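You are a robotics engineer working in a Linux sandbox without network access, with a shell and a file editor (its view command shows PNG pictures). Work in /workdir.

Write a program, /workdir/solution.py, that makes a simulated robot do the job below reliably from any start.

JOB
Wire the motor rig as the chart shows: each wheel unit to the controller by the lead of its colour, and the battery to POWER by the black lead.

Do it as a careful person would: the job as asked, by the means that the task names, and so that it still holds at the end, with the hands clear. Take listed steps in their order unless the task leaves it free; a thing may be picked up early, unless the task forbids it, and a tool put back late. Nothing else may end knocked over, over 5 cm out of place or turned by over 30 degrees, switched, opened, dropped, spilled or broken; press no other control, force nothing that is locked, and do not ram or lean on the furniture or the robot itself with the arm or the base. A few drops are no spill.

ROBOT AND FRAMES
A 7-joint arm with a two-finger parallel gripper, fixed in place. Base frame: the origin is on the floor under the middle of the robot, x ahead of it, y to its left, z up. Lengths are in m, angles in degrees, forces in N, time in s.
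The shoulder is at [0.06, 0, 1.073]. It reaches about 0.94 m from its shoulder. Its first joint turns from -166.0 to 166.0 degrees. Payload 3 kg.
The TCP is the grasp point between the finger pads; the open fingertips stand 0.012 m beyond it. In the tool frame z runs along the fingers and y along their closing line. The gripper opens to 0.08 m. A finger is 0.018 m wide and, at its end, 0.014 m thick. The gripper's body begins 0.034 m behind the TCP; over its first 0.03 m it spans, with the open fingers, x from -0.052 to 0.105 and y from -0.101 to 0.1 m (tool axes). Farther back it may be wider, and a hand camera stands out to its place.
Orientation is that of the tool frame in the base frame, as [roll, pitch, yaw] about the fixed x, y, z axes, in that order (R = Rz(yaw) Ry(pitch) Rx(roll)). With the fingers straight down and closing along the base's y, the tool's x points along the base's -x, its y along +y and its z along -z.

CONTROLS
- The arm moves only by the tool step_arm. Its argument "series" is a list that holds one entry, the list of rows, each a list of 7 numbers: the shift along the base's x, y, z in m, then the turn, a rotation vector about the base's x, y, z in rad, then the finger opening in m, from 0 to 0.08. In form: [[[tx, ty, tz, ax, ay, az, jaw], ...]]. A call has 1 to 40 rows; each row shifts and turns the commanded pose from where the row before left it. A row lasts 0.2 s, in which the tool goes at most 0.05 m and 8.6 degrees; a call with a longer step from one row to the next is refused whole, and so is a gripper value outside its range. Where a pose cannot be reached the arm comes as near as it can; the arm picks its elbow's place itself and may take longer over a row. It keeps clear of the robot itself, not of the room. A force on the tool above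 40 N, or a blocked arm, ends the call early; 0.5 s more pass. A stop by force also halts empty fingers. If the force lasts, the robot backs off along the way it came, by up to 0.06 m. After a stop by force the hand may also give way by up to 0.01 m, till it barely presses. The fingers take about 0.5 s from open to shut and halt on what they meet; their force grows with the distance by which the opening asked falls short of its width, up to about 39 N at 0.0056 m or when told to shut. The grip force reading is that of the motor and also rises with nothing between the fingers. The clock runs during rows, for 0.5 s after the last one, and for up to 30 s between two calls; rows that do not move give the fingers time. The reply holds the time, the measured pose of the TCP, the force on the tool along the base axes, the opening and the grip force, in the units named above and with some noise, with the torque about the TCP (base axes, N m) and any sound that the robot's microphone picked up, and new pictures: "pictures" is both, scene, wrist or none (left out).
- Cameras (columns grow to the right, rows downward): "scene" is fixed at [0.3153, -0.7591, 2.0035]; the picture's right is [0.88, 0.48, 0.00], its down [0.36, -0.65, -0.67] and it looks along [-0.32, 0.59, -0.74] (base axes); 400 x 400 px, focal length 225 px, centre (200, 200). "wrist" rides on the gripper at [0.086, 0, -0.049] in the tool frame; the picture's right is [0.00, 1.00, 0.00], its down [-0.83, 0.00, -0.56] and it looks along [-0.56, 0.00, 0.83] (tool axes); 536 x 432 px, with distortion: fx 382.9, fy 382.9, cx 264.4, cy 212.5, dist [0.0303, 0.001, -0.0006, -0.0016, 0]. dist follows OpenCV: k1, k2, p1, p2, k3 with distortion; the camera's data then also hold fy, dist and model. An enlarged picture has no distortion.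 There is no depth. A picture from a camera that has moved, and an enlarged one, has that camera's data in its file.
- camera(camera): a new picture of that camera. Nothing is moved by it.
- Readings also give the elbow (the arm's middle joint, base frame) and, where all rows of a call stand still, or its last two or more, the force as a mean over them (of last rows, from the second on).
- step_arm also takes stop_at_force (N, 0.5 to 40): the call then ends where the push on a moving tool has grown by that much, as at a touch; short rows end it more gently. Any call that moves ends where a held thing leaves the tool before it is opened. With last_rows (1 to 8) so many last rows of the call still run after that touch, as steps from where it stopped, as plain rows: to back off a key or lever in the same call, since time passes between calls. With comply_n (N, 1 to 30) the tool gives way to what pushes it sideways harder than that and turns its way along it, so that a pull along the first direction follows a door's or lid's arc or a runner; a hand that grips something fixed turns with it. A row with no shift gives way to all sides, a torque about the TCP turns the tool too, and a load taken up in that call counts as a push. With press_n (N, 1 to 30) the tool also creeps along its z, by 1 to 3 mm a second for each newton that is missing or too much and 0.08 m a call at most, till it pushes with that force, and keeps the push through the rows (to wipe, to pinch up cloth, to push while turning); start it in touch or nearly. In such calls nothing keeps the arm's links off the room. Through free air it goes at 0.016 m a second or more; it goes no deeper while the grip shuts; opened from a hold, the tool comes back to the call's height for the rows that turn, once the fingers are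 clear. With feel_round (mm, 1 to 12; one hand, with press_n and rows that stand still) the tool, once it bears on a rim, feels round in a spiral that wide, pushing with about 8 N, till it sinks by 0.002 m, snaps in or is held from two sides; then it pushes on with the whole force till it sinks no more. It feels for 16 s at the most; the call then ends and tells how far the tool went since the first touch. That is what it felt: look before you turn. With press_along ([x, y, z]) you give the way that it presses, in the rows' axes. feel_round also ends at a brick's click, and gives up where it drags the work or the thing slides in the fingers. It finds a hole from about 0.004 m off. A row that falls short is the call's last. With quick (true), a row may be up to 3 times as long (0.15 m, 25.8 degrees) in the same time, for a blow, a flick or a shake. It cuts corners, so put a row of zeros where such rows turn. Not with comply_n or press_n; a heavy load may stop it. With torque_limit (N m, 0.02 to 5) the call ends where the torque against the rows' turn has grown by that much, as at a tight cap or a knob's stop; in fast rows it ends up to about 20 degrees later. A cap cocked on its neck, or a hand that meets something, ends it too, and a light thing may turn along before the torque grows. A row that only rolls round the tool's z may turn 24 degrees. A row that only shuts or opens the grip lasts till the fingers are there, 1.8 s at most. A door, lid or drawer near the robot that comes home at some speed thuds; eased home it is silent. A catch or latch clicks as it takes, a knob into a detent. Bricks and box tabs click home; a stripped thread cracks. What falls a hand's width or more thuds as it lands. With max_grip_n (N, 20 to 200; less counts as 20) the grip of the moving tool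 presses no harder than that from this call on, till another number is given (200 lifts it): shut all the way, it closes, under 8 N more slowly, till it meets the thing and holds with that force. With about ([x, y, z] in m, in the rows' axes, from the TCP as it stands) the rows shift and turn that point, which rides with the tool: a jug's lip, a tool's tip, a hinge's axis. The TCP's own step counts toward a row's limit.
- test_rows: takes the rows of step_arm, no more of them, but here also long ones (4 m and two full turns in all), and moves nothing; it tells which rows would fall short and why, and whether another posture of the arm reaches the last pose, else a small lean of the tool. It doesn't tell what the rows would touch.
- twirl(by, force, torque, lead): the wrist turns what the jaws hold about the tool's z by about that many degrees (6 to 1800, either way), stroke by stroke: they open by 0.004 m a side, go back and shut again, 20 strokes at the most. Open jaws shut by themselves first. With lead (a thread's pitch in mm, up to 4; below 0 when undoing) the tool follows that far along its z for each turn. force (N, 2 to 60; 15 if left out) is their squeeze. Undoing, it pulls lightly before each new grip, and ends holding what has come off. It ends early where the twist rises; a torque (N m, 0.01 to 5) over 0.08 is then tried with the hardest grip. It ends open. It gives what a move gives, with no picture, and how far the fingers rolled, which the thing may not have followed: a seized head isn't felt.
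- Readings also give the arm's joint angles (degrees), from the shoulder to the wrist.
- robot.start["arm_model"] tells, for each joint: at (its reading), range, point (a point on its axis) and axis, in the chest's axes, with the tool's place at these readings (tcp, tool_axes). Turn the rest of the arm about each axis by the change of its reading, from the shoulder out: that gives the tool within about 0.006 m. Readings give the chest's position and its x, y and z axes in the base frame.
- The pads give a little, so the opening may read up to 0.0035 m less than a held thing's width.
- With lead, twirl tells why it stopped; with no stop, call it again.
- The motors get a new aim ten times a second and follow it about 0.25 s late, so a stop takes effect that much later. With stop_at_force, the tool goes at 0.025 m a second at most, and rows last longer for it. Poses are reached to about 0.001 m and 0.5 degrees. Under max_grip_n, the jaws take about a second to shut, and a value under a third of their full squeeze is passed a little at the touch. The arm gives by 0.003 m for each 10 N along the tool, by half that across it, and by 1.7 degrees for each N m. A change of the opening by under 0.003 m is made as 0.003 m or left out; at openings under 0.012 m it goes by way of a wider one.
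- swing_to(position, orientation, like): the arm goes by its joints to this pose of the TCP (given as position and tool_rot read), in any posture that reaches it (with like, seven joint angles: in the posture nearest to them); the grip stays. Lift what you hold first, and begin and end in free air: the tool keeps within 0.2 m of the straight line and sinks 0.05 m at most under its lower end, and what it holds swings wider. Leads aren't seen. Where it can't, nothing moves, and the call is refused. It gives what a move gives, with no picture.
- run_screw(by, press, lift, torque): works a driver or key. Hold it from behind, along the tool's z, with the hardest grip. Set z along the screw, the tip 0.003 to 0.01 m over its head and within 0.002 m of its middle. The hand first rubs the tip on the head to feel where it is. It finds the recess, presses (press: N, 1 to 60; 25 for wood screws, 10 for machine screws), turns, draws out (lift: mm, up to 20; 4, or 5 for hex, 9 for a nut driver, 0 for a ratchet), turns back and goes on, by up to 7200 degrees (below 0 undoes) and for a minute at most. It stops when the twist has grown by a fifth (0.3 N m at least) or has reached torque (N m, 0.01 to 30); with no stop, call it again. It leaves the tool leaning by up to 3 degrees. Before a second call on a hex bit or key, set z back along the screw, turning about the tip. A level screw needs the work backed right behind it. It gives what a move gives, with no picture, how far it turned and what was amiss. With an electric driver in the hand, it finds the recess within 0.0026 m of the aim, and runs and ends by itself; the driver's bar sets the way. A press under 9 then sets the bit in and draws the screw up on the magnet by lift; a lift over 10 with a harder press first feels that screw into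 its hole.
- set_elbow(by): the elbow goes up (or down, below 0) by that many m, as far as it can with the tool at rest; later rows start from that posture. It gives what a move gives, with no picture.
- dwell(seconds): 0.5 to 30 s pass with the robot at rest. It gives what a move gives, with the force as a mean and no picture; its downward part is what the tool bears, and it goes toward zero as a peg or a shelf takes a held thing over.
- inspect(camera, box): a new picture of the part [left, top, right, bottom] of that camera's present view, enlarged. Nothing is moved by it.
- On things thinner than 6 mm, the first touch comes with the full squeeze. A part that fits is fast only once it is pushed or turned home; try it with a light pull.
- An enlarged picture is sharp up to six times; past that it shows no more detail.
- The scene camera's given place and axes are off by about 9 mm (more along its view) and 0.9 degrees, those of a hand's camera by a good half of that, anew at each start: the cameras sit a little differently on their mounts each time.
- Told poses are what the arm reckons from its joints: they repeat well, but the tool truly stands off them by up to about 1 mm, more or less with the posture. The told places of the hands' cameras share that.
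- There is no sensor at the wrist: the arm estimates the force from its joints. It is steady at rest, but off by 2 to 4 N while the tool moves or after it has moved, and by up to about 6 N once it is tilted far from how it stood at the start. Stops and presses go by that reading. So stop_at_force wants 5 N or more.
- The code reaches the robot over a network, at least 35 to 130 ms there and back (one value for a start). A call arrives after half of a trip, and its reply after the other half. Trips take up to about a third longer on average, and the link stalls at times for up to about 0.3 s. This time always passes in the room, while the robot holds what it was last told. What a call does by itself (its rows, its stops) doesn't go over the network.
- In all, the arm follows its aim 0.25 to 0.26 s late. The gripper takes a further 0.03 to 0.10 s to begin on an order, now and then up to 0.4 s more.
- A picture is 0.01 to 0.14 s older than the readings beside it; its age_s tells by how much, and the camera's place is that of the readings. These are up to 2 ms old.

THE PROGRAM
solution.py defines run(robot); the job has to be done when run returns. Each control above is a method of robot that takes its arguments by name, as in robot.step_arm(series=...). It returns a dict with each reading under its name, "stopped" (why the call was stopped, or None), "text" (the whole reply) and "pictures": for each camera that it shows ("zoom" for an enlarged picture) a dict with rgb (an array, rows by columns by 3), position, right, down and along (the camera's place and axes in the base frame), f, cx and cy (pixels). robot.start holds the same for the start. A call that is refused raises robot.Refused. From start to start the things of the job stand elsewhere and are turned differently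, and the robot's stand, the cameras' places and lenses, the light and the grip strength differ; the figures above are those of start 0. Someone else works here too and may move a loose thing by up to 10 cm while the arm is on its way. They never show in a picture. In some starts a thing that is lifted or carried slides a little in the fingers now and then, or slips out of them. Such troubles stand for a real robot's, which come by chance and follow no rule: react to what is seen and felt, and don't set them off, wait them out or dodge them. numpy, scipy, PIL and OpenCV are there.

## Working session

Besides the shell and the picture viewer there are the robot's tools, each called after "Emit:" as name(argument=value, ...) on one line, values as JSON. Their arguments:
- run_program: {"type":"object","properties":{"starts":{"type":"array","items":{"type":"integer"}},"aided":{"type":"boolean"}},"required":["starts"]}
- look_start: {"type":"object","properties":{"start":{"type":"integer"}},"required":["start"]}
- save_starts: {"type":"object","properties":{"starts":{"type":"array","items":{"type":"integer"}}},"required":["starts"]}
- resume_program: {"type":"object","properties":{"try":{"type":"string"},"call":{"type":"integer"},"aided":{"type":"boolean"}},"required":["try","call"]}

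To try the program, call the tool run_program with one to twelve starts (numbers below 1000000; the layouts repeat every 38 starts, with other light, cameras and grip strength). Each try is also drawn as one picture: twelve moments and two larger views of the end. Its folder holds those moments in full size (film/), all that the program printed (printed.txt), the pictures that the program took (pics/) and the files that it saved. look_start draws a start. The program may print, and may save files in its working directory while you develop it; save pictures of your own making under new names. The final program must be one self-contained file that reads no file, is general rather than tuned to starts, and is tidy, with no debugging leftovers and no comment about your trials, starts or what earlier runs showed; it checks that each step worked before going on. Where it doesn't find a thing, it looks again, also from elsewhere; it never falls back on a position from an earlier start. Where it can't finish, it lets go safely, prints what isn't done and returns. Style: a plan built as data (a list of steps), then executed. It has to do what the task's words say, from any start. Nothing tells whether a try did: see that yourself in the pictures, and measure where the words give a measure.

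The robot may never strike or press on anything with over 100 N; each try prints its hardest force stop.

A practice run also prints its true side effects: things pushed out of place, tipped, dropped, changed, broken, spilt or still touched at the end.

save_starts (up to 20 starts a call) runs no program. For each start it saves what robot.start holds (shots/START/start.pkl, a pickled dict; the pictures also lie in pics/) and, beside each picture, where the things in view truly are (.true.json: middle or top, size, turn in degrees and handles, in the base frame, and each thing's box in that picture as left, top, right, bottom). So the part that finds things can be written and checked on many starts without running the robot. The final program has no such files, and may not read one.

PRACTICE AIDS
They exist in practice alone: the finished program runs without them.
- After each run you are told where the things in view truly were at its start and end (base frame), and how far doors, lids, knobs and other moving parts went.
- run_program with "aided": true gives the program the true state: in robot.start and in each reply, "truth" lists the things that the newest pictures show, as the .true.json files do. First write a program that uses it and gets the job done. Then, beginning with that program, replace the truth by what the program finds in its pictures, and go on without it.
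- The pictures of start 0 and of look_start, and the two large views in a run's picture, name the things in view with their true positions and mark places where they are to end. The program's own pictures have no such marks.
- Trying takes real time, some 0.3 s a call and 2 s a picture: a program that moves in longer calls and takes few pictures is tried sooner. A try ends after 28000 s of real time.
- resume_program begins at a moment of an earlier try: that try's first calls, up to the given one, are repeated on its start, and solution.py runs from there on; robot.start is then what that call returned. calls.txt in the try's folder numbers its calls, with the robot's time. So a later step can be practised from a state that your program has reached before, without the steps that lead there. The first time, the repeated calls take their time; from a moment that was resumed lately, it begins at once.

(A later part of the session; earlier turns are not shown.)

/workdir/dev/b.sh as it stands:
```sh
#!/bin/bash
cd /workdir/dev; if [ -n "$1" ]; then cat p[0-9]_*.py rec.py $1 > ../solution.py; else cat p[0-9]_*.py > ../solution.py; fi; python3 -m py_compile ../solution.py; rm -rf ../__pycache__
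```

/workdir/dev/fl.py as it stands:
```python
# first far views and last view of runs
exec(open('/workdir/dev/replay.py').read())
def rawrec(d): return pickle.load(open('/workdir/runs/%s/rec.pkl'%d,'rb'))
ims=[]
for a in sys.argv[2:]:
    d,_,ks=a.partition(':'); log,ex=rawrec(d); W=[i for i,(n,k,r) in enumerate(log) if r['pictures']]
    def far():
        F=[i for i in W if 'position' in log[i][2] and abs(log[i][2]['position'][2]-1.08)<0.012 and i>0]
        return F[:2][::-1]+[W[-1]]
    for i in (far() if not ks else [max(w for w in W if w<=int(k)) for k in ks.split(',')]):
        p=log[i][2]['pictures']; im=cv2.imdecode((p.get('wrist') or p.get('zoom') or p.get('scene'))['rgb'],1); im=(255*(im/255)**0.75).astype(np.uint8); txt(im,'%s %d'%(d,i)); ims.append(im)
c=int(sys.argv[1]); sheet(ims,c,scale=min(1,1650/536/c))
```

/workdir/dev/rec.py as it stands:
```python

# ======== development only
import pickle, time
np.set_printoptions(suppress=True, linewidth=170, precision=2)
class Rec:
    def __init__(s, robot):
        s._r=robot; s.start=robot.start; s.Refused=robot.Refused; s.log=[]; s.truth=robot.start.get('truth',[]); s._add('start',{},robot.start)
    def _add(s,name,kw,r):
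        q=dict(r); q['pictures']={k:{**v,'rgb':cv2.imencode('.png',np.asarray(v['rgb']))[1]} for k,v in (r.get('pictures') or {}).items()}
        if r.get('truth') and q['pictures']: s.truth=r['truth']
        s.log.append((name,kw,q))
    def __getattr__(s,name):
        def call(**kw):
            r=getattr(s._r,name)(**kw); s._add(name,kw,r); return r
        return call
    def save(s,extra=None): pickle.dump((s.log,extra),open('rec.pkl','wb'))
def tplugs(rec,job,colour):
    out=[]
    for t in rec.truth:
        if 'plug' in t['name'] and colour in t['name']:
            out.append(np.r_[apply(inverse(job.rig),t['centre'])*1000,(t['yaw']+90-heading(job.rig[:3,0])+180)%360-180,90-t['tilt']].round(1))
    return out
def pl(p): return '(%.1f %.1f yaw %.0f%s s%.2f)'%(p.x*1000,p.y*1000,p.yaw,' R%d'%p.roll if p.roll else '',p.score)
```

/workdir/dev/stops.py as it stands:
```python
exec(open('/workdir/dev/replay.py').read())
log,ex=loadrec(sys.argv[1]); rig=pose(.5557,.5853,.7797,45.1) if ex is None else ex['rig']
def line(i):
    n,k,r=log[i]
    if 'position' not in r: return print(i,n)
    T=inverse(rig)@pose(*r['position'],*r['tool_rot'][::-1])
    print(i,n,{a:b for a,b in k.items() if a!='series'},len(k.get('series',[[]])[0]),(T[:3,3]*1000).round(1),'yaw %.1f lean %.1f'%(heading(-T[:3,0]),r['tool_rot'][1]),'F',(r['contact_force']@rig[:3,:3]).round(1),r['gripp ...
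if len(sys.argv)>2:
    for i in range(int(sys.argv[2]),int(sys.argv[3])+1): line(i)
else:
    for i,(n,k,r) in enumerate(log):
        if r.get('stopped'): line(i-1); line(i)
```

Emit:
run_program(starts=[25,63,101,139,177,215,68,69], aided=true)

```text
start 25: the program ran to its end; ended at 452 s after 216 calls; force stops 0; side effects: none; picture: runs/029_start25/film.png
truly, at the start (base frame, m): red motor lead middle [0.305, 0.265, 0.743]; red motor plug middle [0.373, 0.381, 0.747], turned -51.0 degrees; red motor plug middle [0.433, 0.301, 0.747], turned -53.0 degrees; green motor lead middle [0.285, 0.277, 0.744]; green motor plug middle [0.332, 0.402, 0.747], turned -43.0 degrees; green motor plug middle [0.405, 0.334, 0.747], turned -50.0 degrees; blue motor lead middle [0.144, 0.473, 0.743]; black power lead middle [0.409, 0.085, 0.741]; black power plug middle [0.392, 0.217, 0.747], turned -15.0 degrees; black power plug middle [0.489, 0.192, 0.747], turned -15.0 degrees
truly, at the end (base frame, m): red motor lead middle [0.362, 0.411, 0.762]; red motor plug middle [0.352, 0.558, 0.78], turned -45.0 degrees; red motor plug middle [0.427, 0.483, 0.78], turned -45.0 degrees; green motor lead middle [0.431, 0.339, 0.76]; green motor plug middle [0.46, 0.45, 0.78], turned -45.0 degrees; green motor plug middle [0.6, 0.31, 0.78], turned -45.0 degrees; blue motor lead middle [0.317, 0.453, 0.761]; blue motor plug middle [0.282, 0.628, 0.78], turned -45.0 degrees; blue motor plug middle [0.492, 0.418, 0.78], turned -45.0 degrees; black power lead middle [0.52, 0.23, 0.758]; black power plug middle [0.525, 0.385, 0.78], turned -45.0 degrees; black power plug middle [0.678, 0.233, 0.78], turned -45.0 degrees
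filled 8 28:aside 147:search2 153:plug has to be turned fi 161:search2 182:drag | -0.5 0.0 -0.5 0.2 0.0 0.0 -0.2 0.2

start 63: the program ran to its end; ended at 419 s after 206 calls; force stops 0; side effects: none; picture: runs/029_start63/film.png
truly, at the start (base frame, m): red motor lead middle [0.305, 0.265, 0.743]; red motor plug middle [0.373, 0.381, 0.747], turned -51.0 degrees; red motor plug middle [0.433, 0.301, 0.747], turned -53.0 degrees; green motor lead middle [0.285, 0.277, 0.744]; green motor plug middle [0.332, 0.402, 0.747], turned -43.0 degrees; green motor plug middle [0.405, 0.334, 0.747], turned -50.0 degrees; blue motor lead middle [0.144, 0.473, 0.743]; blue motor plug middle [0.232, 0.574, 0.747], turned -63.0 degrees; blue motor plug middle [0.277, 0.485, 0.747], turned -63.0 degrees; black power lead middle [0.409, 0.085, 0.741]; black power plug middle [0.392, 0.217, 0.747], turned -15.0 degrees; black power plug middle [0.489, 0.192, 0.747], turned -15.0 degrees
truly, at the end (base frame, m): red motor lead middle [0.366, 0.411, 0.767]; red motor plug middle [0.352, 0.558, 0.78], turned -45.0 degrees; red motor plug middle [0.427, 0.483, 0.78], turned -45.0 degrees; green motor lead middle [0.434, 0.339, 0.764]; green motor plug middle [0.46, 0.45, 0.78], turned -45.0 degrees; green motor plug middle [0.6, 0.31, 0.78], turned 135.0 degrees; blue motor lead middle [0.318, 0.453, 0.762]; blue motor plug middle [0.282, 0.628, 0.78], turned -45.0 degrees; blue motor plug middle [0.492, 0.418, 0.78], turned -45.0 degrees; black power lead middle [0.52, 0.23, 0.757]; black power plug middle [0.525, 0.385, 0.78], turned -45.0 degrees; black power plug middle [0.678, 0.233, 0.78], turned -45.0 degrees
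filled 8 5:elbow 30:aside 151:search2 172:drag | 0.2 0.5 0.2 0.0 0.2 0.8 0.2 0.2

start 101: the program ran to its end; ended at 474 s after 222 calls; force stops 0; side effects: none; picture: runs/029_start101/film.png
truly, at the start (base frame, m): red motor lead middle [0.305, 0.265, 0.743]; red motor plug middle [0.373, 0.381, 0.747], turned -51.0 degrees; red motor plug middle [0.433, 0.301, 0.747], turned -53.0 degrees; green motor lead middle [0.285, 0.277, 0.744]; green motor plug middle [0.332, 0.402, 0.747], turned -43.0 degrees; green motor plug middle [0.405, 0.334, 0.747], turned -50.0 degrees; blue motor lead middle [0.144, 0.473, 0.743]; blue motor plug middle [0.232, 0.574, 0.747], turned -63.0 degrees; blue motor plug middle [0.277, 0.485, 0.747], turned -63.0 degrees; black power lead middle [0.409, 0.085, 0.741]; black power plug middle [0.392, 0.217, 0.747], turned -15.0 degrees
truly, at the end (base frame, m): red motor lead middle [0.362, 0.411, 0.762]; red motor plug middle [0.352, 0.558, 0.78], turned -45.0 degrees; red motor plug middle [0.427, 0.483, 0.78], turned -45.0 degrees; green motor lead middle [0.431, 0.339, 0.76]; green motor plug middle [0.46, 0.45, 0.78], turned -45.0 degrees; green motor plug middle [0.6, 0.31, 0.78], turned -45.0 degrees; blue motor lead middle [0.317, 0.453, 0.761]; blue motor plug middle [0.282, 0.628, 0.78], turned -45.0 degrees; blue motor plug middle [0.492, 0.418, 0.78], turned -45.0 degrees; black power lead middle [0.52, 0.23, 0.758]; black power plug middle [0.525, 0.385, 0.78], turned -45.0 degrees; black power plug middle [0.678, 0.233, 0.78], turned -45.0 degrees
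filled 8 31:aside 152:search2 158:plug has to be turned fi 165:elbow 188:drag | 0.5 1.0 0.5 0.0 -0.2 0.8 0.0 0.2

start 139: the program ran to its end; ended at 425 s after 204 calls; force stops 0; side effects: none; picture: runs/029_start139/film.png
truly, at the start (base frame, m): red motor lead middle [0.306, 0.264, 0.743]; red motor plug middle [0.373, 0.381, 0.747], turned -51.0 degrees; red motor plug middle [0.433, 0.301, 0.747], turned -53.0 degrees; green motor lead middle [0.285, 0.277, 0.744]; green motor plug middle [0.332, 0.402, 0.747], turned -43.0 degrees; green motor plug middle [0.405, 0.334, 0.747], turned -50.0 degrees; blue motor lead middle [0.144, 0.473, 0.743]; blue motor plug middle [0.232, 0.574, 0.747], turned -63.0 degrees; blue motor plug middle [0.278, 0.485, 0.747], turned -63.0 degrees; black power lead middle [0.409, 0.084, 0.741]; black power plug middle [0.392, 0.217, 0.747], turned -15.0 degrees; black power plug middle [0.489, 0.191, 0.747], turned -15.0 degrees
truly, at the end (base frame, m): red motor lead middle [0.367, 0.411, 0.769]; red motor plug middle [0.353, 0.558, 0.78], turned -45.0 degrees; red motor plug middle [0.427, 0.483, 0.78], turned -45.0 degrees; green motor lead middle [0.434, 0.338, 0.766]; green motor plug middle [0.46, 0.45, 0.78], turned -45.0 degrees; green motor plug middle [0.6, 0.31, 0.78], turned 135.0 degrees; blue motor lead middle [0.317, 0.452, 0.763]; blue motor plug middle [0.282, 0.628, 0.78], turned -45.0 degrees; blue motor plug middle [0.492, 0.418, 0.78], turned -45.0 degrees; black power lead middle [0.52, 0.229, 0.758]; black power plug middle [0.525, 0.385, 0.779], turned -45.0 degrees; black power plug middle [0.678, 0.232, 0.78], turned -45.0 degrees
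filled 8 29:aside 149:search2 170:drag | -0.2 -0.2 0.0 0.5 0.2 0.2 0.2 0.5

start 177: the program ran to its end; ended at 424 s after 209 calls; force stops 0; side effects: none; picture: runs/029_start177/film.png
truly, at the start (base frame, m): blue motor lead middle [0.144, 0.473, 0.743]; black power lead middle [0.409, 0.085, 0.741]; black power plug middle [0.489, 0.192, 0.747], turned -15.0 degrees
truly, at the end (base frame, m): red motor lead middle [0.367, 0.411, 0.77]; red motor plug middle [0.352, 0.558, 0.78], turned -45.0 degrees; red motor plug middle [0.427, 0.483, 0.78], turned -45.0 degrees; green motor lead middle [0.434, 0.338, 0.766]; green motor plug middle [0.46, 0.45, 0.78], turned -45.0 degrees; green motor plug middle [0.6, 0.31, 0.78], turned 135.0 degrees; blue motor lead middle [0.317, 0.453, 0.763]; blue motor plug middle [0.282, 0.628, 0.78], turned -45.0 degrees; blue motor plug middle [0.492, 0.418, 0.78], turned -45.0 degrees; black power lead middle [0.52, 0.23, 0.758]; black power plug middle [0.525, 0.385, 0.78], turned -45.0 degrees; black power plug middle [0.678, 0.233, 0.78], turned -45.0 degrees
filled 8 6:elbow 32:aside 153:search2 175:drag | 1.5 0.5 0.8 0.5 1.0 1.0 -0.2 0.2

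start 215: the program ran to its end; ended at 460 s after 220 calls; force stops 0; side effects: none; picture: runs/029_start215/film.png
truly, at the start (base frame, m): red motor lead middle [0.306, 0.264, 0.743]; red motor plug middle [0.373, 0.381, 0.747], turned -51.0 degrees; red motor plug middle [0.433, 0.301, 0.747], turned -53.0 degrees; green motor lead middle [0.285, 0.277, 0.744]; green motor plug middle [0.332, 0.402, 0.747], turned -43.0 degrees; green motor plug middle [0.405, 0.334, 0.747], turned -50.0 degrees; blue motor lead middle [0.144, 0.473, 0.743]; black power lead middle [0.409, 0.084, 0.741]; black power plug middle [0.392, 0.217, 0.747], turned -15.0 degrees; black power plug middle [0.489, 0.191, 0.747], turned -15.0 degrees; wiring chart middle [0.666, 0.599, 0.873], turned -43.0 degrees
truly, at the end (base frame, m): red motor lead middle [0.362, 0.411, 0.762]; red motor plug middle [0.353, 0.558, 0.78], turned -45.0 degrees; red motor plug middle [0.427, 0.483, 0.78], turned -45.0 degrees; green motor lead middle [0.43, 0.339, 0.76]; green motor plug middle [0.46, 0.45, 0.78], turned -45.0 degrees; green motor plug middle [0.6, 0.31, 0.78], turned -46.0 degrees; blue motor lead middle [0.317, 0.453, 0.761]; blue motor plug middle [0.282, 0.628, 0.78], turned -45.0 degrees; blue motor plug middle [0.492, 0.418, 0.78], turned -45.0 degrees; black power lead middle [0.52, 0.23, 0.758]; black power plug middle [0.525, 0.385, 0.78], turned -45.0 degrees; black power plug middle [0.678, 0.232, 0.78], turned -45.0 degrees
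filled 8 29:aside 151:search2 157:plug has to be turned fi 164:elbow 186:drag | 0.8 0.2 0.8 1.2 0.5 0.5 1.0 1.5

start 68: the program ran to its end; ended at 391 s after 194 calls; force stops 0; side effects: none; picture: runs/029_start68/film.png
truly, at the start (base frame, m): red motor lead middle [0.279, 0.513, 0.743]; green motor lead middle [0.307, 0.498, 0.745]; blue motor lead middle [0.129, 0.532, 0.742]; black power lead middle [0.435, 0.235, 0.742]; black power plug middle [0.435, 0.368, 0.747], turned -22.0 degrees; black power plug middle [0.528, 0.331, 0.747], turned -22.0 degrees
truly, at the end (base frame, m): red motor lead middle [0.304, 0.592, 0.76]; red motor plug middle [0.317, 0.734, 0.78], turned -45.0 degrees; red motor plug middle [0.392, 0.659, 0.78], turned -45.0 degrees; green motor lead middle [0.405, 0.484, 0.758]; green motor plug middle [0.425, 0.627, 0.78], turned -45.0 degrees; green motor plug middle [0.565, 0.487, 0.78], turned -45.0 degrees; blue motor lead middle [0.282, 0.628, 0.764]; blue motor plug middle [0.246, 0.805, 0.78], turned -45.0 degrees; blue motor plug middle [0.457, 0.594, 0.78], turned -45.0 degrees; black power lead middle [0.486, 0.404, 0.759]; black power plug middle [0.49, 0.562, 0.78], turned -45.0 degrees; black power plug middle [0.643, 0.409, 0.78], turned -45.0 degrees
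filled 8 71:aside | 0.0 0.5 0.2 -0.2 0.2 0.2 0.2 0.2

start 69: the program ran to its end; ended at 357 s after 181 calls; force stops 0; side effects: none; picture: runs/029_start69/film.png
truly, at the start (base frame, m): red motor lead middle [0.14, 0.505, 0.743]; red motor plug middle [0.273, 0.519, 0.747], turned -62.0 degrees; green motor lead middle [0.25, 0.432, 0.743]; green motor plug middle [0.349, 0.522, 0.747], turned -70.0 degrees; green motor plug middle [0.384, 0.428, 0.747], turned -70.0 degrees; blue motor lead middle [0.02, 0.66, 0.743]; black power lead middle [0.368, 0.254, 0.743]; black power plug middle [0.466, 0.345, 0.747], turned -69.0 degrees; black power plug middle [0.501, 0.251, 0.747], turned -69.0 degrees; wiring chart middle [0.593, 0.698, 0.873], turned -45.0 degrees
truly, at the end (base frame, m): red motor lead middle [0.201, 0.537, 0.757]; red motor plug middle [0.246, 0.664, 0.78], turned -45.0 degrees; red motor plug middle [0.321, 0.589, 0.78], turned -45.0 degrees; green motor lead middle [0.341, 0.406, 0.758]; green motor plug middle [0.354, 0.556, 0.78], turned -45.0 degrees; green motor plug middle [0.494, 0.416, 0.78], turned -45.0 degrees; blue motor lead middle [0.211, 0.557, 0.764]; blue motor plug middle [0.176, 0.734, 0.78], turned -44.0 degrees; blue motor plug middle [0.386, 0.524, 0.78], turned -45.0 degrees; black power lead middle [0.413, 0.336, 0.759]; black power plug middle [0.419, 0.491, 0.78], turned -45.0 degrees; black power plug middle [0.572, 0.339, 0.78], turned -45.0 degrees
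filled 8 | 0.5 0.0 0.2 0.2 0.5 0.5 0.8 0.8
```

```bash
cd /workdir/dev; mkdir -p v2; cp p[0-9]_*.py v2/; grep -A14 "CONNECT green lead to the wheel" ../runs/029_start63/log.txt | cut -c1-120; bash b.sh e6.py
```

```text
[149] CONNECT green lead to the wheel unit 0
[150]   saw green (-99.7 9.3 yaw -64 s0.91) [-13.8  22.9  -0.5   0.    0. ] [-100.    10.1  -33.5  117.     1. ]
[151]   saw green (-99.4 9.6 yaw -64 s0.96) [-13.8  22.9  -0.5   0.    0. ] [-100.    10.1  -33.5  117.     1. ]
[157]   picked 0.0192 36.0 [  1.59   0.   -10.42   0.12   0.     0.  ] cover False False
[160]   hold [ 2.71  0.02 -9.98 -1.07  0.03  1.72] err [ 0.99 -0.38  0.29] 0.0 yaw -179.0
[163]        [-1.   0.3 -0.6] F [ 1.8 -1.9  0. ] 
[164]        [ 2.6 -0.3  0.1] F [-4.3 -0.6  0.2] 
[165]        [ 3.9 -0.2  0.1] F [-7.4 -0.9  1.9] 
[166]        [ 5.2 -0.4 -0.1] F [-12.8  -0.6   3.5] 
[167]        [ 9.4 -0.5  0.1] F [-9.2 -1.1  4.1] snap
[168]        [ 9.5 -0.4  0.1] F [-15.1  -0.6   5.8] 
[169]        [ 9.5 -0.4  0.1] F [-6.5 -0.8  3. ] 
[171] CONNECT blue lead to the controller 0
[172]   saw blue (-87.0 129.4 yaw -3 s0.88) [-88.  129.6 -33.5  -3.    0. ]
[172]   DRAG
```

Emit:
run_program(starts=[96,97,98,99,100,102,103,104,105,106,107,115], aided=true)

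```text
start 96: the program ran to its end; ended at 527 s after 254 calls; force stops 1, the hardest at 40 N; side effects: none; picture: runs/030_start96/film.png
truly, at the start (base frame, m): red motor lead middle [0.339, 0.233, 0.744]; green motor lead middle [0.441, 0.23, 0.743]; green motor plug middle [0.571, 0.259, 0.747], turned -55.0 degrees; blue motor lead middle [0.181, 0.396, 0.743]; black power lead middle [0.443, 0.079, 0.742]; black power plug middle [0.546, 0.164, 0.747], turned -72.0 degrees; black power plug middle [0.576, 0.069, 0.747], turned -72.0 degrees
truly, at the end (base frame, m): red motor lead middle [0.339, 0.399, 0.758]; red motor plug middle [0.388, 0.522, 0.78], turned -45.0 degrees; red motor plug middle [0.463, 0.447, 0.78], turned -45.0 degrees; green motor lead middle [0.484, 0.262, 0.758]; green motor plug middle [0.495, 0.415, 0.78], turned -45.0 degrees; green motor plug middle [0.635, 0.275, 0.78], turned -45.0 degrees; blue motor lead middle [0.355, 0.421, 0.757]; blue motor plug middle [0.317, 0.593, 0.78], turned -45.0 degrees; blue motor plug middle [0.528, 0.382, 0.78], turned -45.0 degrees; black power lead middle [0.548, 0.234, 0.78]; black power plug middle [0.561, 0.35, 0.78], turned -45.0 degrees; black power plug middle [0.713, 0.197, 0.78], turned -46.0 degrees
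filled 8 0:RANDOM 161:fingers missed plug 167:fingers missed plug 172:fingers missed plug 179:fingers missed plug 202:POP 207:not every plug is home 212:press 227:search2 | 0.5 0.2 0.8 0.2 0.8 0.0 -0.8 0.8

start 97: the program ran to its end; ended at 473 s after 238 calls; force stops 0; side effects: none; picture: runs/030_start97/film.png
truly, at the start (base frame, m): red motor lead middle [0.355, 0.378, 0.743]; red motor plug middle [0.407, 0.501, 0.747], turned -45.0 degrees; red motor plug middle [0.478, 0.431, 0.747], turned -45.0 degrees; green motor lead middle [0.461, 0.268, 0.743]; green motor plug middle [0.549, 0.369, 0.747], turned -63.0 degrees; green motor plug middle [0.594, 0.28, 0.747], turned -63.0 degrees; blue motor lead middle [0.222, 0.51, 0.743]; blue motor plug middle [0.355, 0.516, 0.747], turned -66.0 degrees; black power lead middle [0.49, 0.143, 0.743]; black power plug middle [0.515, 0.274, 0.747], turned -31.0 degrees; black power plug middle [0.599, 0.22, 0.747], turned -32.0 degrees
truly, at the end (base frame, m): red motor lead middle [0.369, 0.442, 0.756]; red motor plug middle [0.423, 0.558, 0.78], turned -45.0 degrees; red motor plug middle [0.498, 0.483, 0.78], turned -45.0 degrees; green motor lead middle [0.523, 0.296, 0.756]; green motor plug middle [0.53, 0.45, 0.779], turned -45.0 degrees; green motor plug middle [0.671, 0.31, 0.78], turned -45.0 degrees; blue motor lead middle [0.386, 0.455, 0.76]; blue motor plug middle [0.352, 0.628, 0.78], turned -45.0 degrees; blue motor plug middle [0.563, 0.417, 0.78], turned -46.0 degrees; black power lead middle [0.593, 0.227, 0.759]; black power plug middle [0.596, 0.385, 0.78], turned -45.0 degrees; black power plug middle [0.749, 0.232, 0.78], turned -45.0 degrees
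filled 8 0:RANDOM 141:fingers missed plug 145:POP 149:plug has to be freed fro 208:not every plug is home | 0.2 0.5 0.8 0.2 0.5 0.5 0.0 0.2

start 98: the program ran to its end; ended at 549 s after 286 calls; force stops 0; side effects: none; picture: runs/030_start98/film.png
truly, at the start (base frame, m): red motor lead middle [0.241, 0.336, 0.743]; red motor plug middle [0.355, 0.404, 0.747], turned -81.0 degrees; red motor plug middle [0.371, 0.306, 0.747], turned -82.0 degrees; green motor lead middle [0.369, 0.266, 0.743]; green motor plug middle [0.429, 0.366, 0.747], turned -44.0 degrees; green motor plug middle [0.501, 0.297, 0.747], turned -44.0 degrees; blue motor lead middle [0.047, 0.553, 0.743]; blue motor plug middle [0.156, 0.63, 0.747], turned -77.0 degrees; blue motor plug middle [0.179, 0.532, 0.747], turned -77.0 degrees; black power lead middle [0.377, 0.145, 0.742]; black power plug middle [0.476, 0.236, 0.747], turned -69.0 degrees; black power plug middle [0.511, 0.142, 0.747], turned -69.0 degrees
truly, at the end (base frame, m): red motor lead middle [0.269, 0.469, 0.758]; red motor plug middle [0.317, 0.593, 0.78], turned -45.0 degrees; red motor plug middle [0.392, 0.518, 0.78], turned -45.0 degrees; green motor lead middle [0.404, 0.357, 0.758]; green motor plug middle [0.424, 0.486, 0.78], turned -45.0 degrees; green motor plug middle [0.564, 0.346, 0.78], turned -45.0 degrees; blue motor lead middle [0.283, 0.487, 0.761]; blue motor plug middle [0.246, 0.664, 0.78], turned -45.0 degrees; blue motor plug middle [0.457, 0.453, 0.78], turned -45.0 degrees; black power lead middle [0.484, 0.265, 0.759]; black power plug middle [0.49, 0.421, 0.78], turned -45.0 degrees; black power plug middle [0.642, 0.268, 0.78], turned -45.0 degrees
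filled 8 15:DROPcarry 17:plug slipped out of fing 27:DROPlift 29:plug slipped out of fing 82:DROPcarry 84:plug slipped out of fing 97:DROP45 99:plug slipped out of fing 175:DROP45 177:plug slipped out of fing 240:feel 252:plug has slid too far in | 0.5 0.5 1.0 0.2 0.8 0.8 0.0 0.8

start 99: the program ran to its end; ended at 683 s after 358 calls; force stops 0; side effects: none; picture: runs/030_start99/film.png
truly, at the start (base frame, m): red motor lead middle [0.236, 0.344, 0.743]; red motor plug middle [0.33, 0.44, 0.747], turned -23.0 degrees; green motor lead middle [0.337, 0.286, 0.745]; green motor plug middle [0.374, 0.41, 0.747], turned -34.0 degrees; green motor plug middle [0.456, 0.354, 0.747], turned -49.0 degrees; blue motor lead middle [0.033, 0.517, 0.743]; black power lead middle [0.359, 0.296, 0.743]; black power plug middle [0.427, 0.408, 0.747], turned -51.0 degrees; black power plug middle [0.489, 0.33, 0.747], turned -49.0 degrees
truly, at the end (base frame, m): red motor lead middle [0.233, 0.506, 0.756]; red motor plug middle [0.282, 0.628, 0.78], turned -45.0 degrees; red motor plug middle [0.356, 0.553, 0.78], turned -45.0 degrees; green motor lead middle [0.375, 0.372, 0.758]; green motor plug middle [0.389, 0.521, 0.78], turned -45.0 degrees; green motor plug middle [0.529, 0.381, 0.78], turned -45.0 degrees; blue motor lead middle [0.245, 0.524, 0.763]; blue motor plug middle [0.211, 0.699, 0.78], turned -45.0 degrees; blue motor plug middle [0.422, 0.488, 0.78], turned -45.0 degrees; black power lead middle [0.451, 0.298, 0.758]; black power plug middle [0.454, 0.456, 0.78], turned -45.0 degrees; black power plug middle [0.607, 0.303, 0.78], turned -45.0 degrees
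filled 8 7:aside 48:DROPcarry 50:plug slipped out of fing 61:DROPcarry 63:plug slipped out of fing 136:DROPlift 138:plug slipped out of fing 148:DROPlift 150:plug slipped out of fing 202:DROPlift 204:plug slipped out of fing 218:DROPface 220:plug slipped out of fing 254:DROPcarry 256:plug slipped out of fing 280:hand did not get there 296:plug has to be freed fro 311:DROPlift 313:plug slipped out of fing 326:DROP45 328:plug slipped out of fing | 0.8 0.5 0.5 1.2 0.2 0.2 0.0 1.0

start 100: the program ran to its end; ended at 999 s after 367 calls; force stops 1, the hardest at 75 N; side effects: none; picture: runs/030_start100/film.png
truly, at the start (base frame, m): red motor lead middle [0.271, 0.513, 0.743]; red motor plug middle [0.356, 0.616, 0.747], turned -62.0 degrees; red motor plug middle [0.404, 0.528, 0.747], turned -62.0 degrees; green motor lead middle [0.374, 0.329, 0.743]; green motor plug middle [0.378, 0.463, 0.747], turned -22.0 degrees; green motor plug middle [0.469, 0.422, 0.747], turned -24.0 degrees; blue motor lead middle [0.156, 0.576, 0.743]; black power lead middle [0.451, 0.24, 0.743]; black power plug middle [0.491, 0.368, 0.747], turned -35.0 degrees; black power plug middle [0.566, 0.304, 0.747], turned -42.0 degrees
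truly, at the end (base frame, m): red motor lead middle [0.274, 0.574, 0.751]; red motor plug middle [0.352, 0.699, 0.78], turned -45.0 degrees; red motor plug middle [0.386, 0.581, 0.752], turned -81.0 degrees; green motor lead middle [0.431, 0.5, 0.763]; green motor plug middle [0.46, 0.592, 0.78], turned -45.0 degrees; green motor plug middle [0.599, 0.452, 0.78], turned -46.0 degrees; blue motor lead middle [0.33, 0.612, 0.772]; blue motor plug middle [0.281, 0.77, 0.78], turned -45.0 degrees; blue motor plug middle [0.492, 0.559, 0.78], turned -45.0 degrees; black power lead middle [0.521, 0.369, 0.759]; black power plug middle [0.525, 0.527, 0.78], turned -45.0 degrees; black power plug middle [0.678, 0.374, 0.78], turned -45.0 degrees
Not done: the red lead to the controller.
filled 7 0:RANDOM 134:drag 139:fingers missed plug 140:drag 146:plug slipped out of fing 150:search2 155:fingers missed plug 156:elbow 162:fingers missed plug 169:plug has to be freed fro 183:plug has to be freed fro 217:not every plug is home 227:no loose red plug is to  237:no loose red plug is to  246:no loose red plug is to  257:no loose red plug is to  267:no loose red plug is to  277:no loose red plug is to  278:press 291:press 307:not every plug is home 316:no loose red plug is to  325:no loose red plug is to  334:no loose red plug is to  343:no loose red plug is to  352:no loose red plug is to  361:no loose red plug is to  365:not every plug is home | 0.5 1.0 0.8 0.5 1.5 0.8 1.5 1.2

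start 102: the program ran to its end; ended at 526 s after 252 calls; force stops 0; side effects: none; picture: runs/030_start102/film.png
truly, at the start (base frame, m): red motor lead middle [0.273, 0.405, 0.743]; red motor plug middle [0.383, 0.481, 0.747], turned -78.0 degrees; red motor plug middle [0.405, 0.383, 0.747], turned -78.0 degrees; green motor lead middle [0.463, 0.279, 0.744]; green motor plug middle [0.489, 0.41, 0.747], turned -33.0 degrees; green motor plug middle [0.573, 0.355, 0.747], turned -33.0 degrees; blue motor lead middle [0.193, 0.505, 0.743]; blue motor plug middle [0.281, 0.605, 0.747], turned -63.0 degrees; blue motor plug middle [0.326, 0.516, 0.747], turned -63.0 degrees; black power lead middle [0.489, 0.16, 0.743]; black power plug middle [0.495, 0.294, 0.747], turned -27.0 degrees; black power plug middle [0.586, 0.252, 0.747], turned -25.0 degrees; wiring chart middle [0.584, 0.694, 0.873], turned -46.0 degrees
truly, at the end (base frame, m): red motor lead middle [0.337, 0.473, 0.758]; red motor plug middle [0.387, 0.593, 0.78], turned -45.0 degrees; red motor plug middle [0.463, 0.518, 0.78], turned -45.0 degrees; green motor lead middle [0.483, 0.334, 0.758]; green motor plug middle [0.495, 0.486, 0.78], turned -45.0 degrees; green motor plug middle [0.635, 0.345, 0.78], turned -45.0 degrees; blue motor lead middle [0.395, 0.489, 0.767]; blue motor plug middle [0.317, 0.664, 0.78], turned -45.0 degrees; blue motor plug middle [0.527, 0.453, 0.78], turned -46.0 degrees; black power lead middle [0.557, 0.263, 0.758]; black power plug middle [0.56, 0.421, 0.78], turned -45.0 degrees; black power plug middle [0.713, 0.268, 0.78], turned -45.0 degrees
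filled 8 0:RANDOM 98:plug has to be freed fro 112:plug has to be freed fro 120:drag 126:plug has to be freed fro 140:plug has to be freed fro 196:plug has to be freed fro | 1.2 1.5 1.8 0.8 1.2 0.8 -0.2 0.8

start 103: the program ran to its end; ended at 453 s after 234 calls; force stops 0; side effects: none; picture: runs/030_start103/film.png
truly, at the start (base frame, m): red motor lead middle [0.308, 0.384, 0.743]; red motor plug middle [0.372, 0.501, 0.747], turned -51.0 degrees; red motor plug middle [0.436, 0.424, 0.747], turned -51.0 degrees; green motor lead middle [0.343, 0.346, 0.744]; green motor plug middle [0.399, 0.467, 0.747], turned -47.0 degrees; green motor plug middle [0.468, 0.394, 0.747], turned -47.0 degrees; blue motor lead middle [0.08, 0.488, 0.741]; black power lead middle [0.404, 0.191, 0.742]; black power plug middle [0.454, 0.315, 0.747], turned -44.0 degrees; black power plug middle [0.526, 0.246, 0.747], turned -44.0 degrees
truly, at the end (base frame, m): red motor lead middle [0.284, 0.529, 0.758]; red motor plug middle [0.317, 0.664, 0.78], turned -45.0 degrees; red motor plug middle [0.392, 0.589, 0.78], turned -45.0 degrees; green motor lead middle [0.397, 0.434, 0.761]; green motor plug middle [0.425, 0.556, 0.78], turned -45.0 degrees; green motor plug middle [0.565, 0.416, 0.78], turned -45.0 degrees; blue motor lead middle [0.283, 0.557, 0.763]; blue motor plug middle [0.246, 0.734, 0.78], turned -45.0 degrees; blue motor plug middle [0.457, 0.524, 0.78], turned -45.0 degrees; black power lead middle [0.484, 0.336, 0.759]; black power plug middle [0.49, 0.491, 0.78], turned -45.0 degrees; black power plug middle [0.643, 0.339, 0.78], turned -45.0 degrees
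filled 8 14:DROPlift 16:plug slipped out of fing 71:DROP45 73:plug slipped out of fing 83:DROPlift 85:plug slipped out of fing 116:plug has to be freed fro | 0.2 1.2 0.5 -0.2 0.2 1.0 -0.5 0.2

start 104: the program ran to its end; ended at 516 s after 263 calls; force stops 0; side effects: none; picture: runs/030_start104/film.png
truly, at the start (base frame, m): red motor lead middle [0.426, 0.468, 0.743]; green motor lead middle [0.528, 0.355, 0.743]; black power lead middle [0.516, 0.178, 0.74]; black power plug middle [0.508, 0.311, 0.747], turned -18.0 degrees; black power plug middle [0.603, 0.28, 0.747], turned -18.0 degrees
truly, at the end (base frame, m): red motor lead middle [0.414, 0.537, 0.758]; red motor plug middle [0.459, 0.664, 0.78], turned -45.0 degrees; red motor plug middle [0.534, 0.589, 0.78], turned -45.0 degrees; green motor lead middle [0.554, 0.404, 0.758]; green motor plug middle [0.566, 0.556, 0.78], turned -45.0 degrees; green motor plug middle [0.706, 0.416, 0.78], turned -45.0 degrees; blue motor lead middle [0.423, 0.557, 0.764]; blue motor plug middle [0.388, 0.734, 0.78], turned -45.0 degrees; blue motor plug middle [0.599, 0.524, 0.78], turned -45.0 degrees; black power lead middle [0.627, 0.333, 0.758]; black power plug middle [0.631, 0.491, 0.779], turned -45.0 degrees; black power plug middle [0.784, 0.339, 0.78], turned -45.0 degrees
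filled 8 103:DROPface 105:plug slipped out of fing 174:search2 184:DROPface 186:plug slipped out of fing 198:DROPcarry 200:plug slipped out of fing 215:DROPface 217:plug slipped out of fing 231:DROP45 233:plug slipped out of fing | 0.2 0.5 0.5 0.2 0.5 0.8 0.8 1.0

start 105: the program ran to its end; ended at 582 s after 316 calls; force stops 0; side effects: none; picture: runs/030_start105/film.png
truly, at the start (base frame, m): green motor lead middle [0.526, 0.307, 0.743]; blue motor lead middle [0.236, 0.591, 0.743]; black power lead middle [0.538, 0.184, 0.742]; black power plug middle [0.655, 0.247, 0.747], turned -41.0 degrees
truly, at the end (base frame, m): red motor lead middle [0.447, 0.504, 0.757]; red motor plug middle [0.494, 0.628, 0.78], turned -45.0 degrees; red motor plug middle [0.569, 0.553, 0.78], turned -45.0 degrees; green motor lead middle [0.588, 0.371, 0.758]; green motor plug middle [0.601, 0.521, 0.78], turned -45.0 degrees; green motor plug middle [0.741, 0.381, 0.78], turned -45.0 degrees; blue motor lead middle [0.458, 0.522, 0.764]; blue motor plug middle [0.423, 0.699, 0.78], turned -45.0 degrees; blue motor plug middle [0.634, 0.488, 0.78], turned -45.0 degrees; black power lead middle [0.663, 0.298, 0.759]; black power plug middle [0.667, 0.456, 0.78], turned -45.0 degrees; black power plug middle [0.819, 0.303, 0.78], turned -45.0 degrees
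filled 8 20:DROP45 22:plug slipped out of fing 32:DROPlift 34:plug slipped out of fing 66:DROPcarry 68:plug slipped out of fing 92:aside 115:DROPface 117:plug slipped out of fing 195:DROP45 197:plug slipped out of fing 210:DROP45 212:plug slipped out of fing 267:plug has slid too far in 284:DROP45 286:plug slipped out of fing | -0.2 1.5 0.0 0.5 0.5 1.8 -0.2 1.0

start 106: the program ran to its end; ended at 467 s after 234 calls; force stops 0; side effects: none; picture: runs/030_start106/film.png
truly, at the start (base frame, m): red motor lead middle [0.279, 0.513, 0.743]; red motor plug middle [0.285, 0.649, 0.747], turned -21.0 degrees; red motor plug middle [0.372, 0.604, 0.747], turned -31.0 degrees; green motor lead middle [0.307, 0.498, 0.745]; green motor plug middle [0.416, 0.572, 0.747], turned -77.0 degrees; green motor plug middle [0.44, 0.475, 0.747], turned -78.0 degrees; blue motor lead middle [0.129, 0.532, 0.742]; blue motor plug middle [0.125, 0.665, 0.747], turned -21.0 degrees; blue motor plug middle [0.219, 0.63, 0.747], turned -21.0 degrees; black power lead middle [0.435, 0.235, 0.742]; black power plug middle [0.435, 0.368, 0.747], turned -22.0 degrees; black power plug middle [0.528, 0.331, 0.747], turned -22.0 degrees
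truly, at the end (base frame, m): red motor lead middle [0.304, 0.592, 0.759]; red motor plug middle [0.317, 0.734, 0.78], turned -45.0 degrees; red motor plug middle [0.392, 0.659, 0.78], turned -45.0 degrees; green motor lead middle [0.405, 0.484, 0.758]; green motor plug middle [0.425, 0.627, 0.78], turned -45.0 degrees; green motor plug middle [0.564, 0.487, 0.78], turned -45.0 degrees; blue motor lead middle [0.282, 0.628, 0.764]; blue motor plug middle [0.246, 0.805, 0.78], turned -45.0 degrees; blue motor plug middle [0.457, 0.594, 0.78], turned -45.0 degrees; black power lead middle [0.486, 0.404, 0.759]; black power plug middle [0.49, 0.562, 0.78], turned -45.0 degrees; black power plug middle [0.643, 0.409, 0.78], turned -45.0 degrees
filled 8 16:DROPcarry 18:plug slipped out of fing 28:DROPlift 30:plug slipped out of fing 41:DROPcarry 43:plug slipped out of fing 110:aside | 0.0 0.5 0.8 0.5 0.8 0.8 0.5 1.0

start 107: the program ran to its end; ended at 423 s after 225 calls; force stops 0; side effects: none; picture: runs/030_start107/film.png
truly, at the start (base frame, m): red motor lead middle [0.139, 0.505, 0.743]; red motor plug middle [0.226, 0.608, 0.747], turned -62.0 degrees; red motor plug middle [0.272, 0.519, 0.747], turned -62.0 degrees; green motor lead middle [0.25, 0.432, 0.743]; green motor plug middle [0.348, 0.522, 0.747], turned -69.0 degrees; green motor plug middle [0.383, 0.428, 0.747], turned -69.0 degrees; black power lead middle [0.367, 0.254, 0.743]; black power plug middle [0.465, 0.345, 0.747], turned -69.0 degrees; black power plug middle [0.501, 0.252, 0.747], turned -69.0 degrees
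truly, at the end (base frame, m): red motor lead middle [0.201, 0.537, 0.758]; red motor plug middle [0.246, 0.664, 0.78], turned -45.0 degrees; red motor plug middle [0.321, 0.589, 0.78], turned -45.0 degrees; green motor lead middle [0.341, 0.406, 0.758]; green motor plug middle [0.354, 0.556, 0.78], turned -45.0 degrees; green motor plug middle [0.494, 0.416, 0.78], turned -45.0 degrees; blue motor lead middle [0.211, 0.558, 0.764]; blue motor plug middle [0.175, 0.734, 0.78], turned -45.0 degrees; blue motor plug middle [0.386, 0.524, 0.78], turned -45.0 degrees; black power lead middle [0.413, 0.336, 0.759]; black power plug middle [0.419, 0.491, 0.78], turned -45.0 degrees; black power plug middle [0.572, 0.339, 0.78], turned -45.0 degrees
filled 8 78:DROPcarry 80:plug slipped out of fing 94:DROPface 96:plug slipped out of fing 193:DROPcarry 195:plug slipped out of fing | 0.2 0.2 0.2 0.0 0.5 0.0 -0.5 0.5

start 115: the program ran to its end; ended at 598 s after 316 calls; force stops 0; side effects: none; picture: runs/030_start115/film.png
truly, at the start (base frame, m): red motor lead middle [0.265, 0.38, 0.743]; red motor plug middle [0.394, 0.413, 0.747], turned -54.0 degrees; green motor lead middle [0.337, 0.255, 0.744]; green motor plug middle [0.414, 0.364, 0.747], turned -56.0 degrees; green motor plug middle [0.468, 0.277, 0.747], turned -52.0 degrees; blue motor lead middle [0.121, 0.436, 0.743]; black power lead middle [0.444, 0.228, 0.743]; black power plug middle [0.508, 0.345, 0.747], turned -51.0 degrees; black power plug middle [0.572, 0.268, 0.747], turned -51.0 degrees; wiring chart middle [0.711, 0.504, 0.873], turned -45.0 degrees
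truly, at the end (base frame, m): red motor lead middle [0.307, 0.432, 0.757]; red motor plug middle [0.353, 0.558, 0.78], turned -45.0 degrees; red motor plug middle [0.427, 0.483, 0.78], turned -45.0 degrees; green motor lead middle [0.447, 0.3, 0.758]; green motor plug middle [0.46, 0.45, 0.78], turned -45.0 degrees; green motor plug middle [0.6, 0.31, 0.78], turned -45.0 degrees; blue motor lead middle [0.317, 0.451, 0.764]; blue motor plug middle [0.282, 0.628, 0.78], turned -45.0 degrees; blue motor plug middle [0.492, 0.418, 0.78], turned -45.0 degrees; black power lead middle [0.522, 0.227, 0.758]; black power plug middle [0.525, 0.385, 0.78], turned -45.0 degrees; black power plug middle [0.678, 0.232, 0.78], turned -45.0 degrees
filled 8 7:aside 61:aside 83:DROP45 85:plug slipped out of fing 118:DROPcarry 120:plug slipped out of fing 131:DROPcarry 133:plug slipped out of fing 186:DROPcarry 188:plug slipped out of fing 201:DROP45 203:plug slipped out of fing 216:DROP45 218:plug slipped out of fing 250:DROPlift 252:plug slipped out of fing 263:DROPcarry 265:plug slipped out of fing | 0.0 0.2 0.5 0.8 0.8 0.5 0.5 0.2
```

```bash
cd /workdir/dev; cp v1/solution.py ../solution.py; for r in 100 96; do echo == $r; python3 stops.py 030_start$r | cut -c1-175 | grep -B1 -v "by as much\|[0-9]  *$\|[0-9]  *[a-z]*$"; done; python3 stops.py 030_start100 134 147 | cut -c1-170; python3 stops.py 030_start99 276 283 | cut -c1-170; python3 fl.py 4 030_start100:134,140,150,169,183,219,220,367 030_start99:276,278,290,296
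```

```text
== 100
143 step_arm {'stop_at_force': 7} 8 [-106.4   19.9  -19.2] yaw -17.7 lean 10.4 F [ 0.8 -2.9  3.3] 0.0271 298.2  
144 step_arm {} 2 [-105.5   22.2  -15.5] yaw -17.5 lean 10.0 F [0.8 0.6 5.3] 0.0162 299.6 stopped in row 1: the force on the tool passed its limit at 75 N (the readings are fr
== 96
176 step_arm {'stop_at_force': 7} 8 [-60.  -32.8 -17.5] yaw -0.6 lean 7.4 F [ 1.3 -0.2  6.7] 0.0341 380.0  
177 step_arm {} 2 [-60.8 -31.7 -16.9] yaw -0.6 lean 6.9 F [-0.6  0.8  3.1] 0.0 381.1 stopped in row 2: the force on the tool passed its limit at 40 N (the readings are from af
134 step_arm {'pictures': 'wrist'} 5 [-107.4   18.    41.8] yaw -17.3 lean 10.1 F [-0.1  0.1 -1. ] 0.04 273.9  
135 step_arm {} 1 [-99.7  16.   41.8] yaw -17.2 lean 10.1 F [-1.4 -2.  -0.8] 0.0269 277.6  
136 step_arm {'stop_at_force': 12.0} 2 [-99.6  15.9  -3.6] yaw -17.2 lean 10.1 F [-0.1 -0.1 -1.8] 0.0269 280.0  
137 step_arm {'stop_at_force': 7} 8 [-99.3  16.  -14.4] yaw -17.2 lean 10.1 F [ 1.3 -1.3  2.1] 0.0269 282.1 stopped in row 7: the force on the tool changed by as much as 
138 step_arm {} 2 [-99.4  16.  -14.3] yaw -17.2 lean 10.1 F [ 0.8 -0.9  1.1] 0.035 283.2  
139 step_arm {'stop_at_force': 7} 2 [-100.    16.1   52.2] yaw -17.2 lean 10.2 F [ 0.5 -0.9 -2.3] 0.035 286.5  
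140 step_arm {'pictures': 'wrist'} 3 [-107.5   18.5   41.6] yaw -17.2 lean 9.7 F [ 1.3 -0.8  0.1] 0.04 287.7  
141 step_arm {} 1 [-107.4   19.9   42. ] yaw -17.7 lean 10.1 F [ 0.5 -1.1 -0.2] 0.0269 293.5  
142 step_arm {'stop_at_force': 12.0} 2 [-107.3   20.8   -3.6] yaw -17.7 lean 10.2 F [ 1.1 -0.5  0.1] 0.0269 296.0  
143 step_arm {'stop_at_force': 7} 8 [-106.4   19.9  -19.2] yaw -17.7 lean 10.4 F [ 0.8 -2.9  3.3] 0.0271 298.2  
144 step_arm {} 2 [-105.5   22.2  -15.5] yaw -17.5 lean 10.0 F [0.8 0.6 5.3] 0.0162 299.6 stopped in row 1: the force on the tool passed its limit at 75 N (the readings a
145 step_arm {'stop_at_force': 12.0} 2 [-104.2   21.9   39. ] yaw -17.4 lean 9.8 F [ 7.5 -0.6 -6.7] 0.0033 302.4  
146 step_arm {'pictures': 'wrist'} 2 [-104.3   21.9   39.1] yaw -17.4 lean 9.8 F [ 7.4 -0.7 -6.3] 0.0034 303.4  
147 step_arm {} 2 [-102.9   22.4   38.4] yaw -17.5 lean 9.9 F [ 0.1 -0.4 -2.1] 0.0114 305.9  
276 step_arm {} 5 [-28.  -26.5   5.6] yaw -0.8 lean 39.3 F [-20.2  -3.7   1.7] 0.0192 514.8  
277 step_arm {} 5 [-27.7 -26.6   5.5] yaw -0.7 lean 39.3 F [-26.2  -3.6   2.5] 0.0192 516.4  
278 step_arm {} 6 [-41.7 -27.1   5.6] yaw -0.8 lean 39.2 F [-0.8 -1.5 -1.8] 0.0192 518.1  
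279 step_arm {'stop_at_force': 12.0} 1 [-42.5 -27.   41.9] yaw -0.7 lean 39.3 F [-1.8 -1.3 -1.6] 0.0192 520.2  
280 step_arm {'stop_at_force': 12.0} 2 [-71.3 -26.1  37.5] yaw -0.7 lean 39.3 F [ 0.5 -1.6 -2.2] 0.0192 522.2  
281 step_arm {'stop_at_force': 12.0} 1 [-42.2 -26.3  41.6] yaw -0.7 lean 39.2 F [-0.5 -2.8 -1.4] 0.0192 524.0  
282 step_arm {'stop_at_force': 12.0} 4 [-109.9  -27.5   41.9] yaw 0.1 lean 9.8 F [-0.3  0.3 -3. ] 0.0192 527.6  
283 step_arm {'stop_at_force': 12.0} 2 [-109.9  -27.    -3.1] yaw 0.1 lean 9.9 F [ 0.8 -0.4 -0.6] 0.0192 530.0  
```

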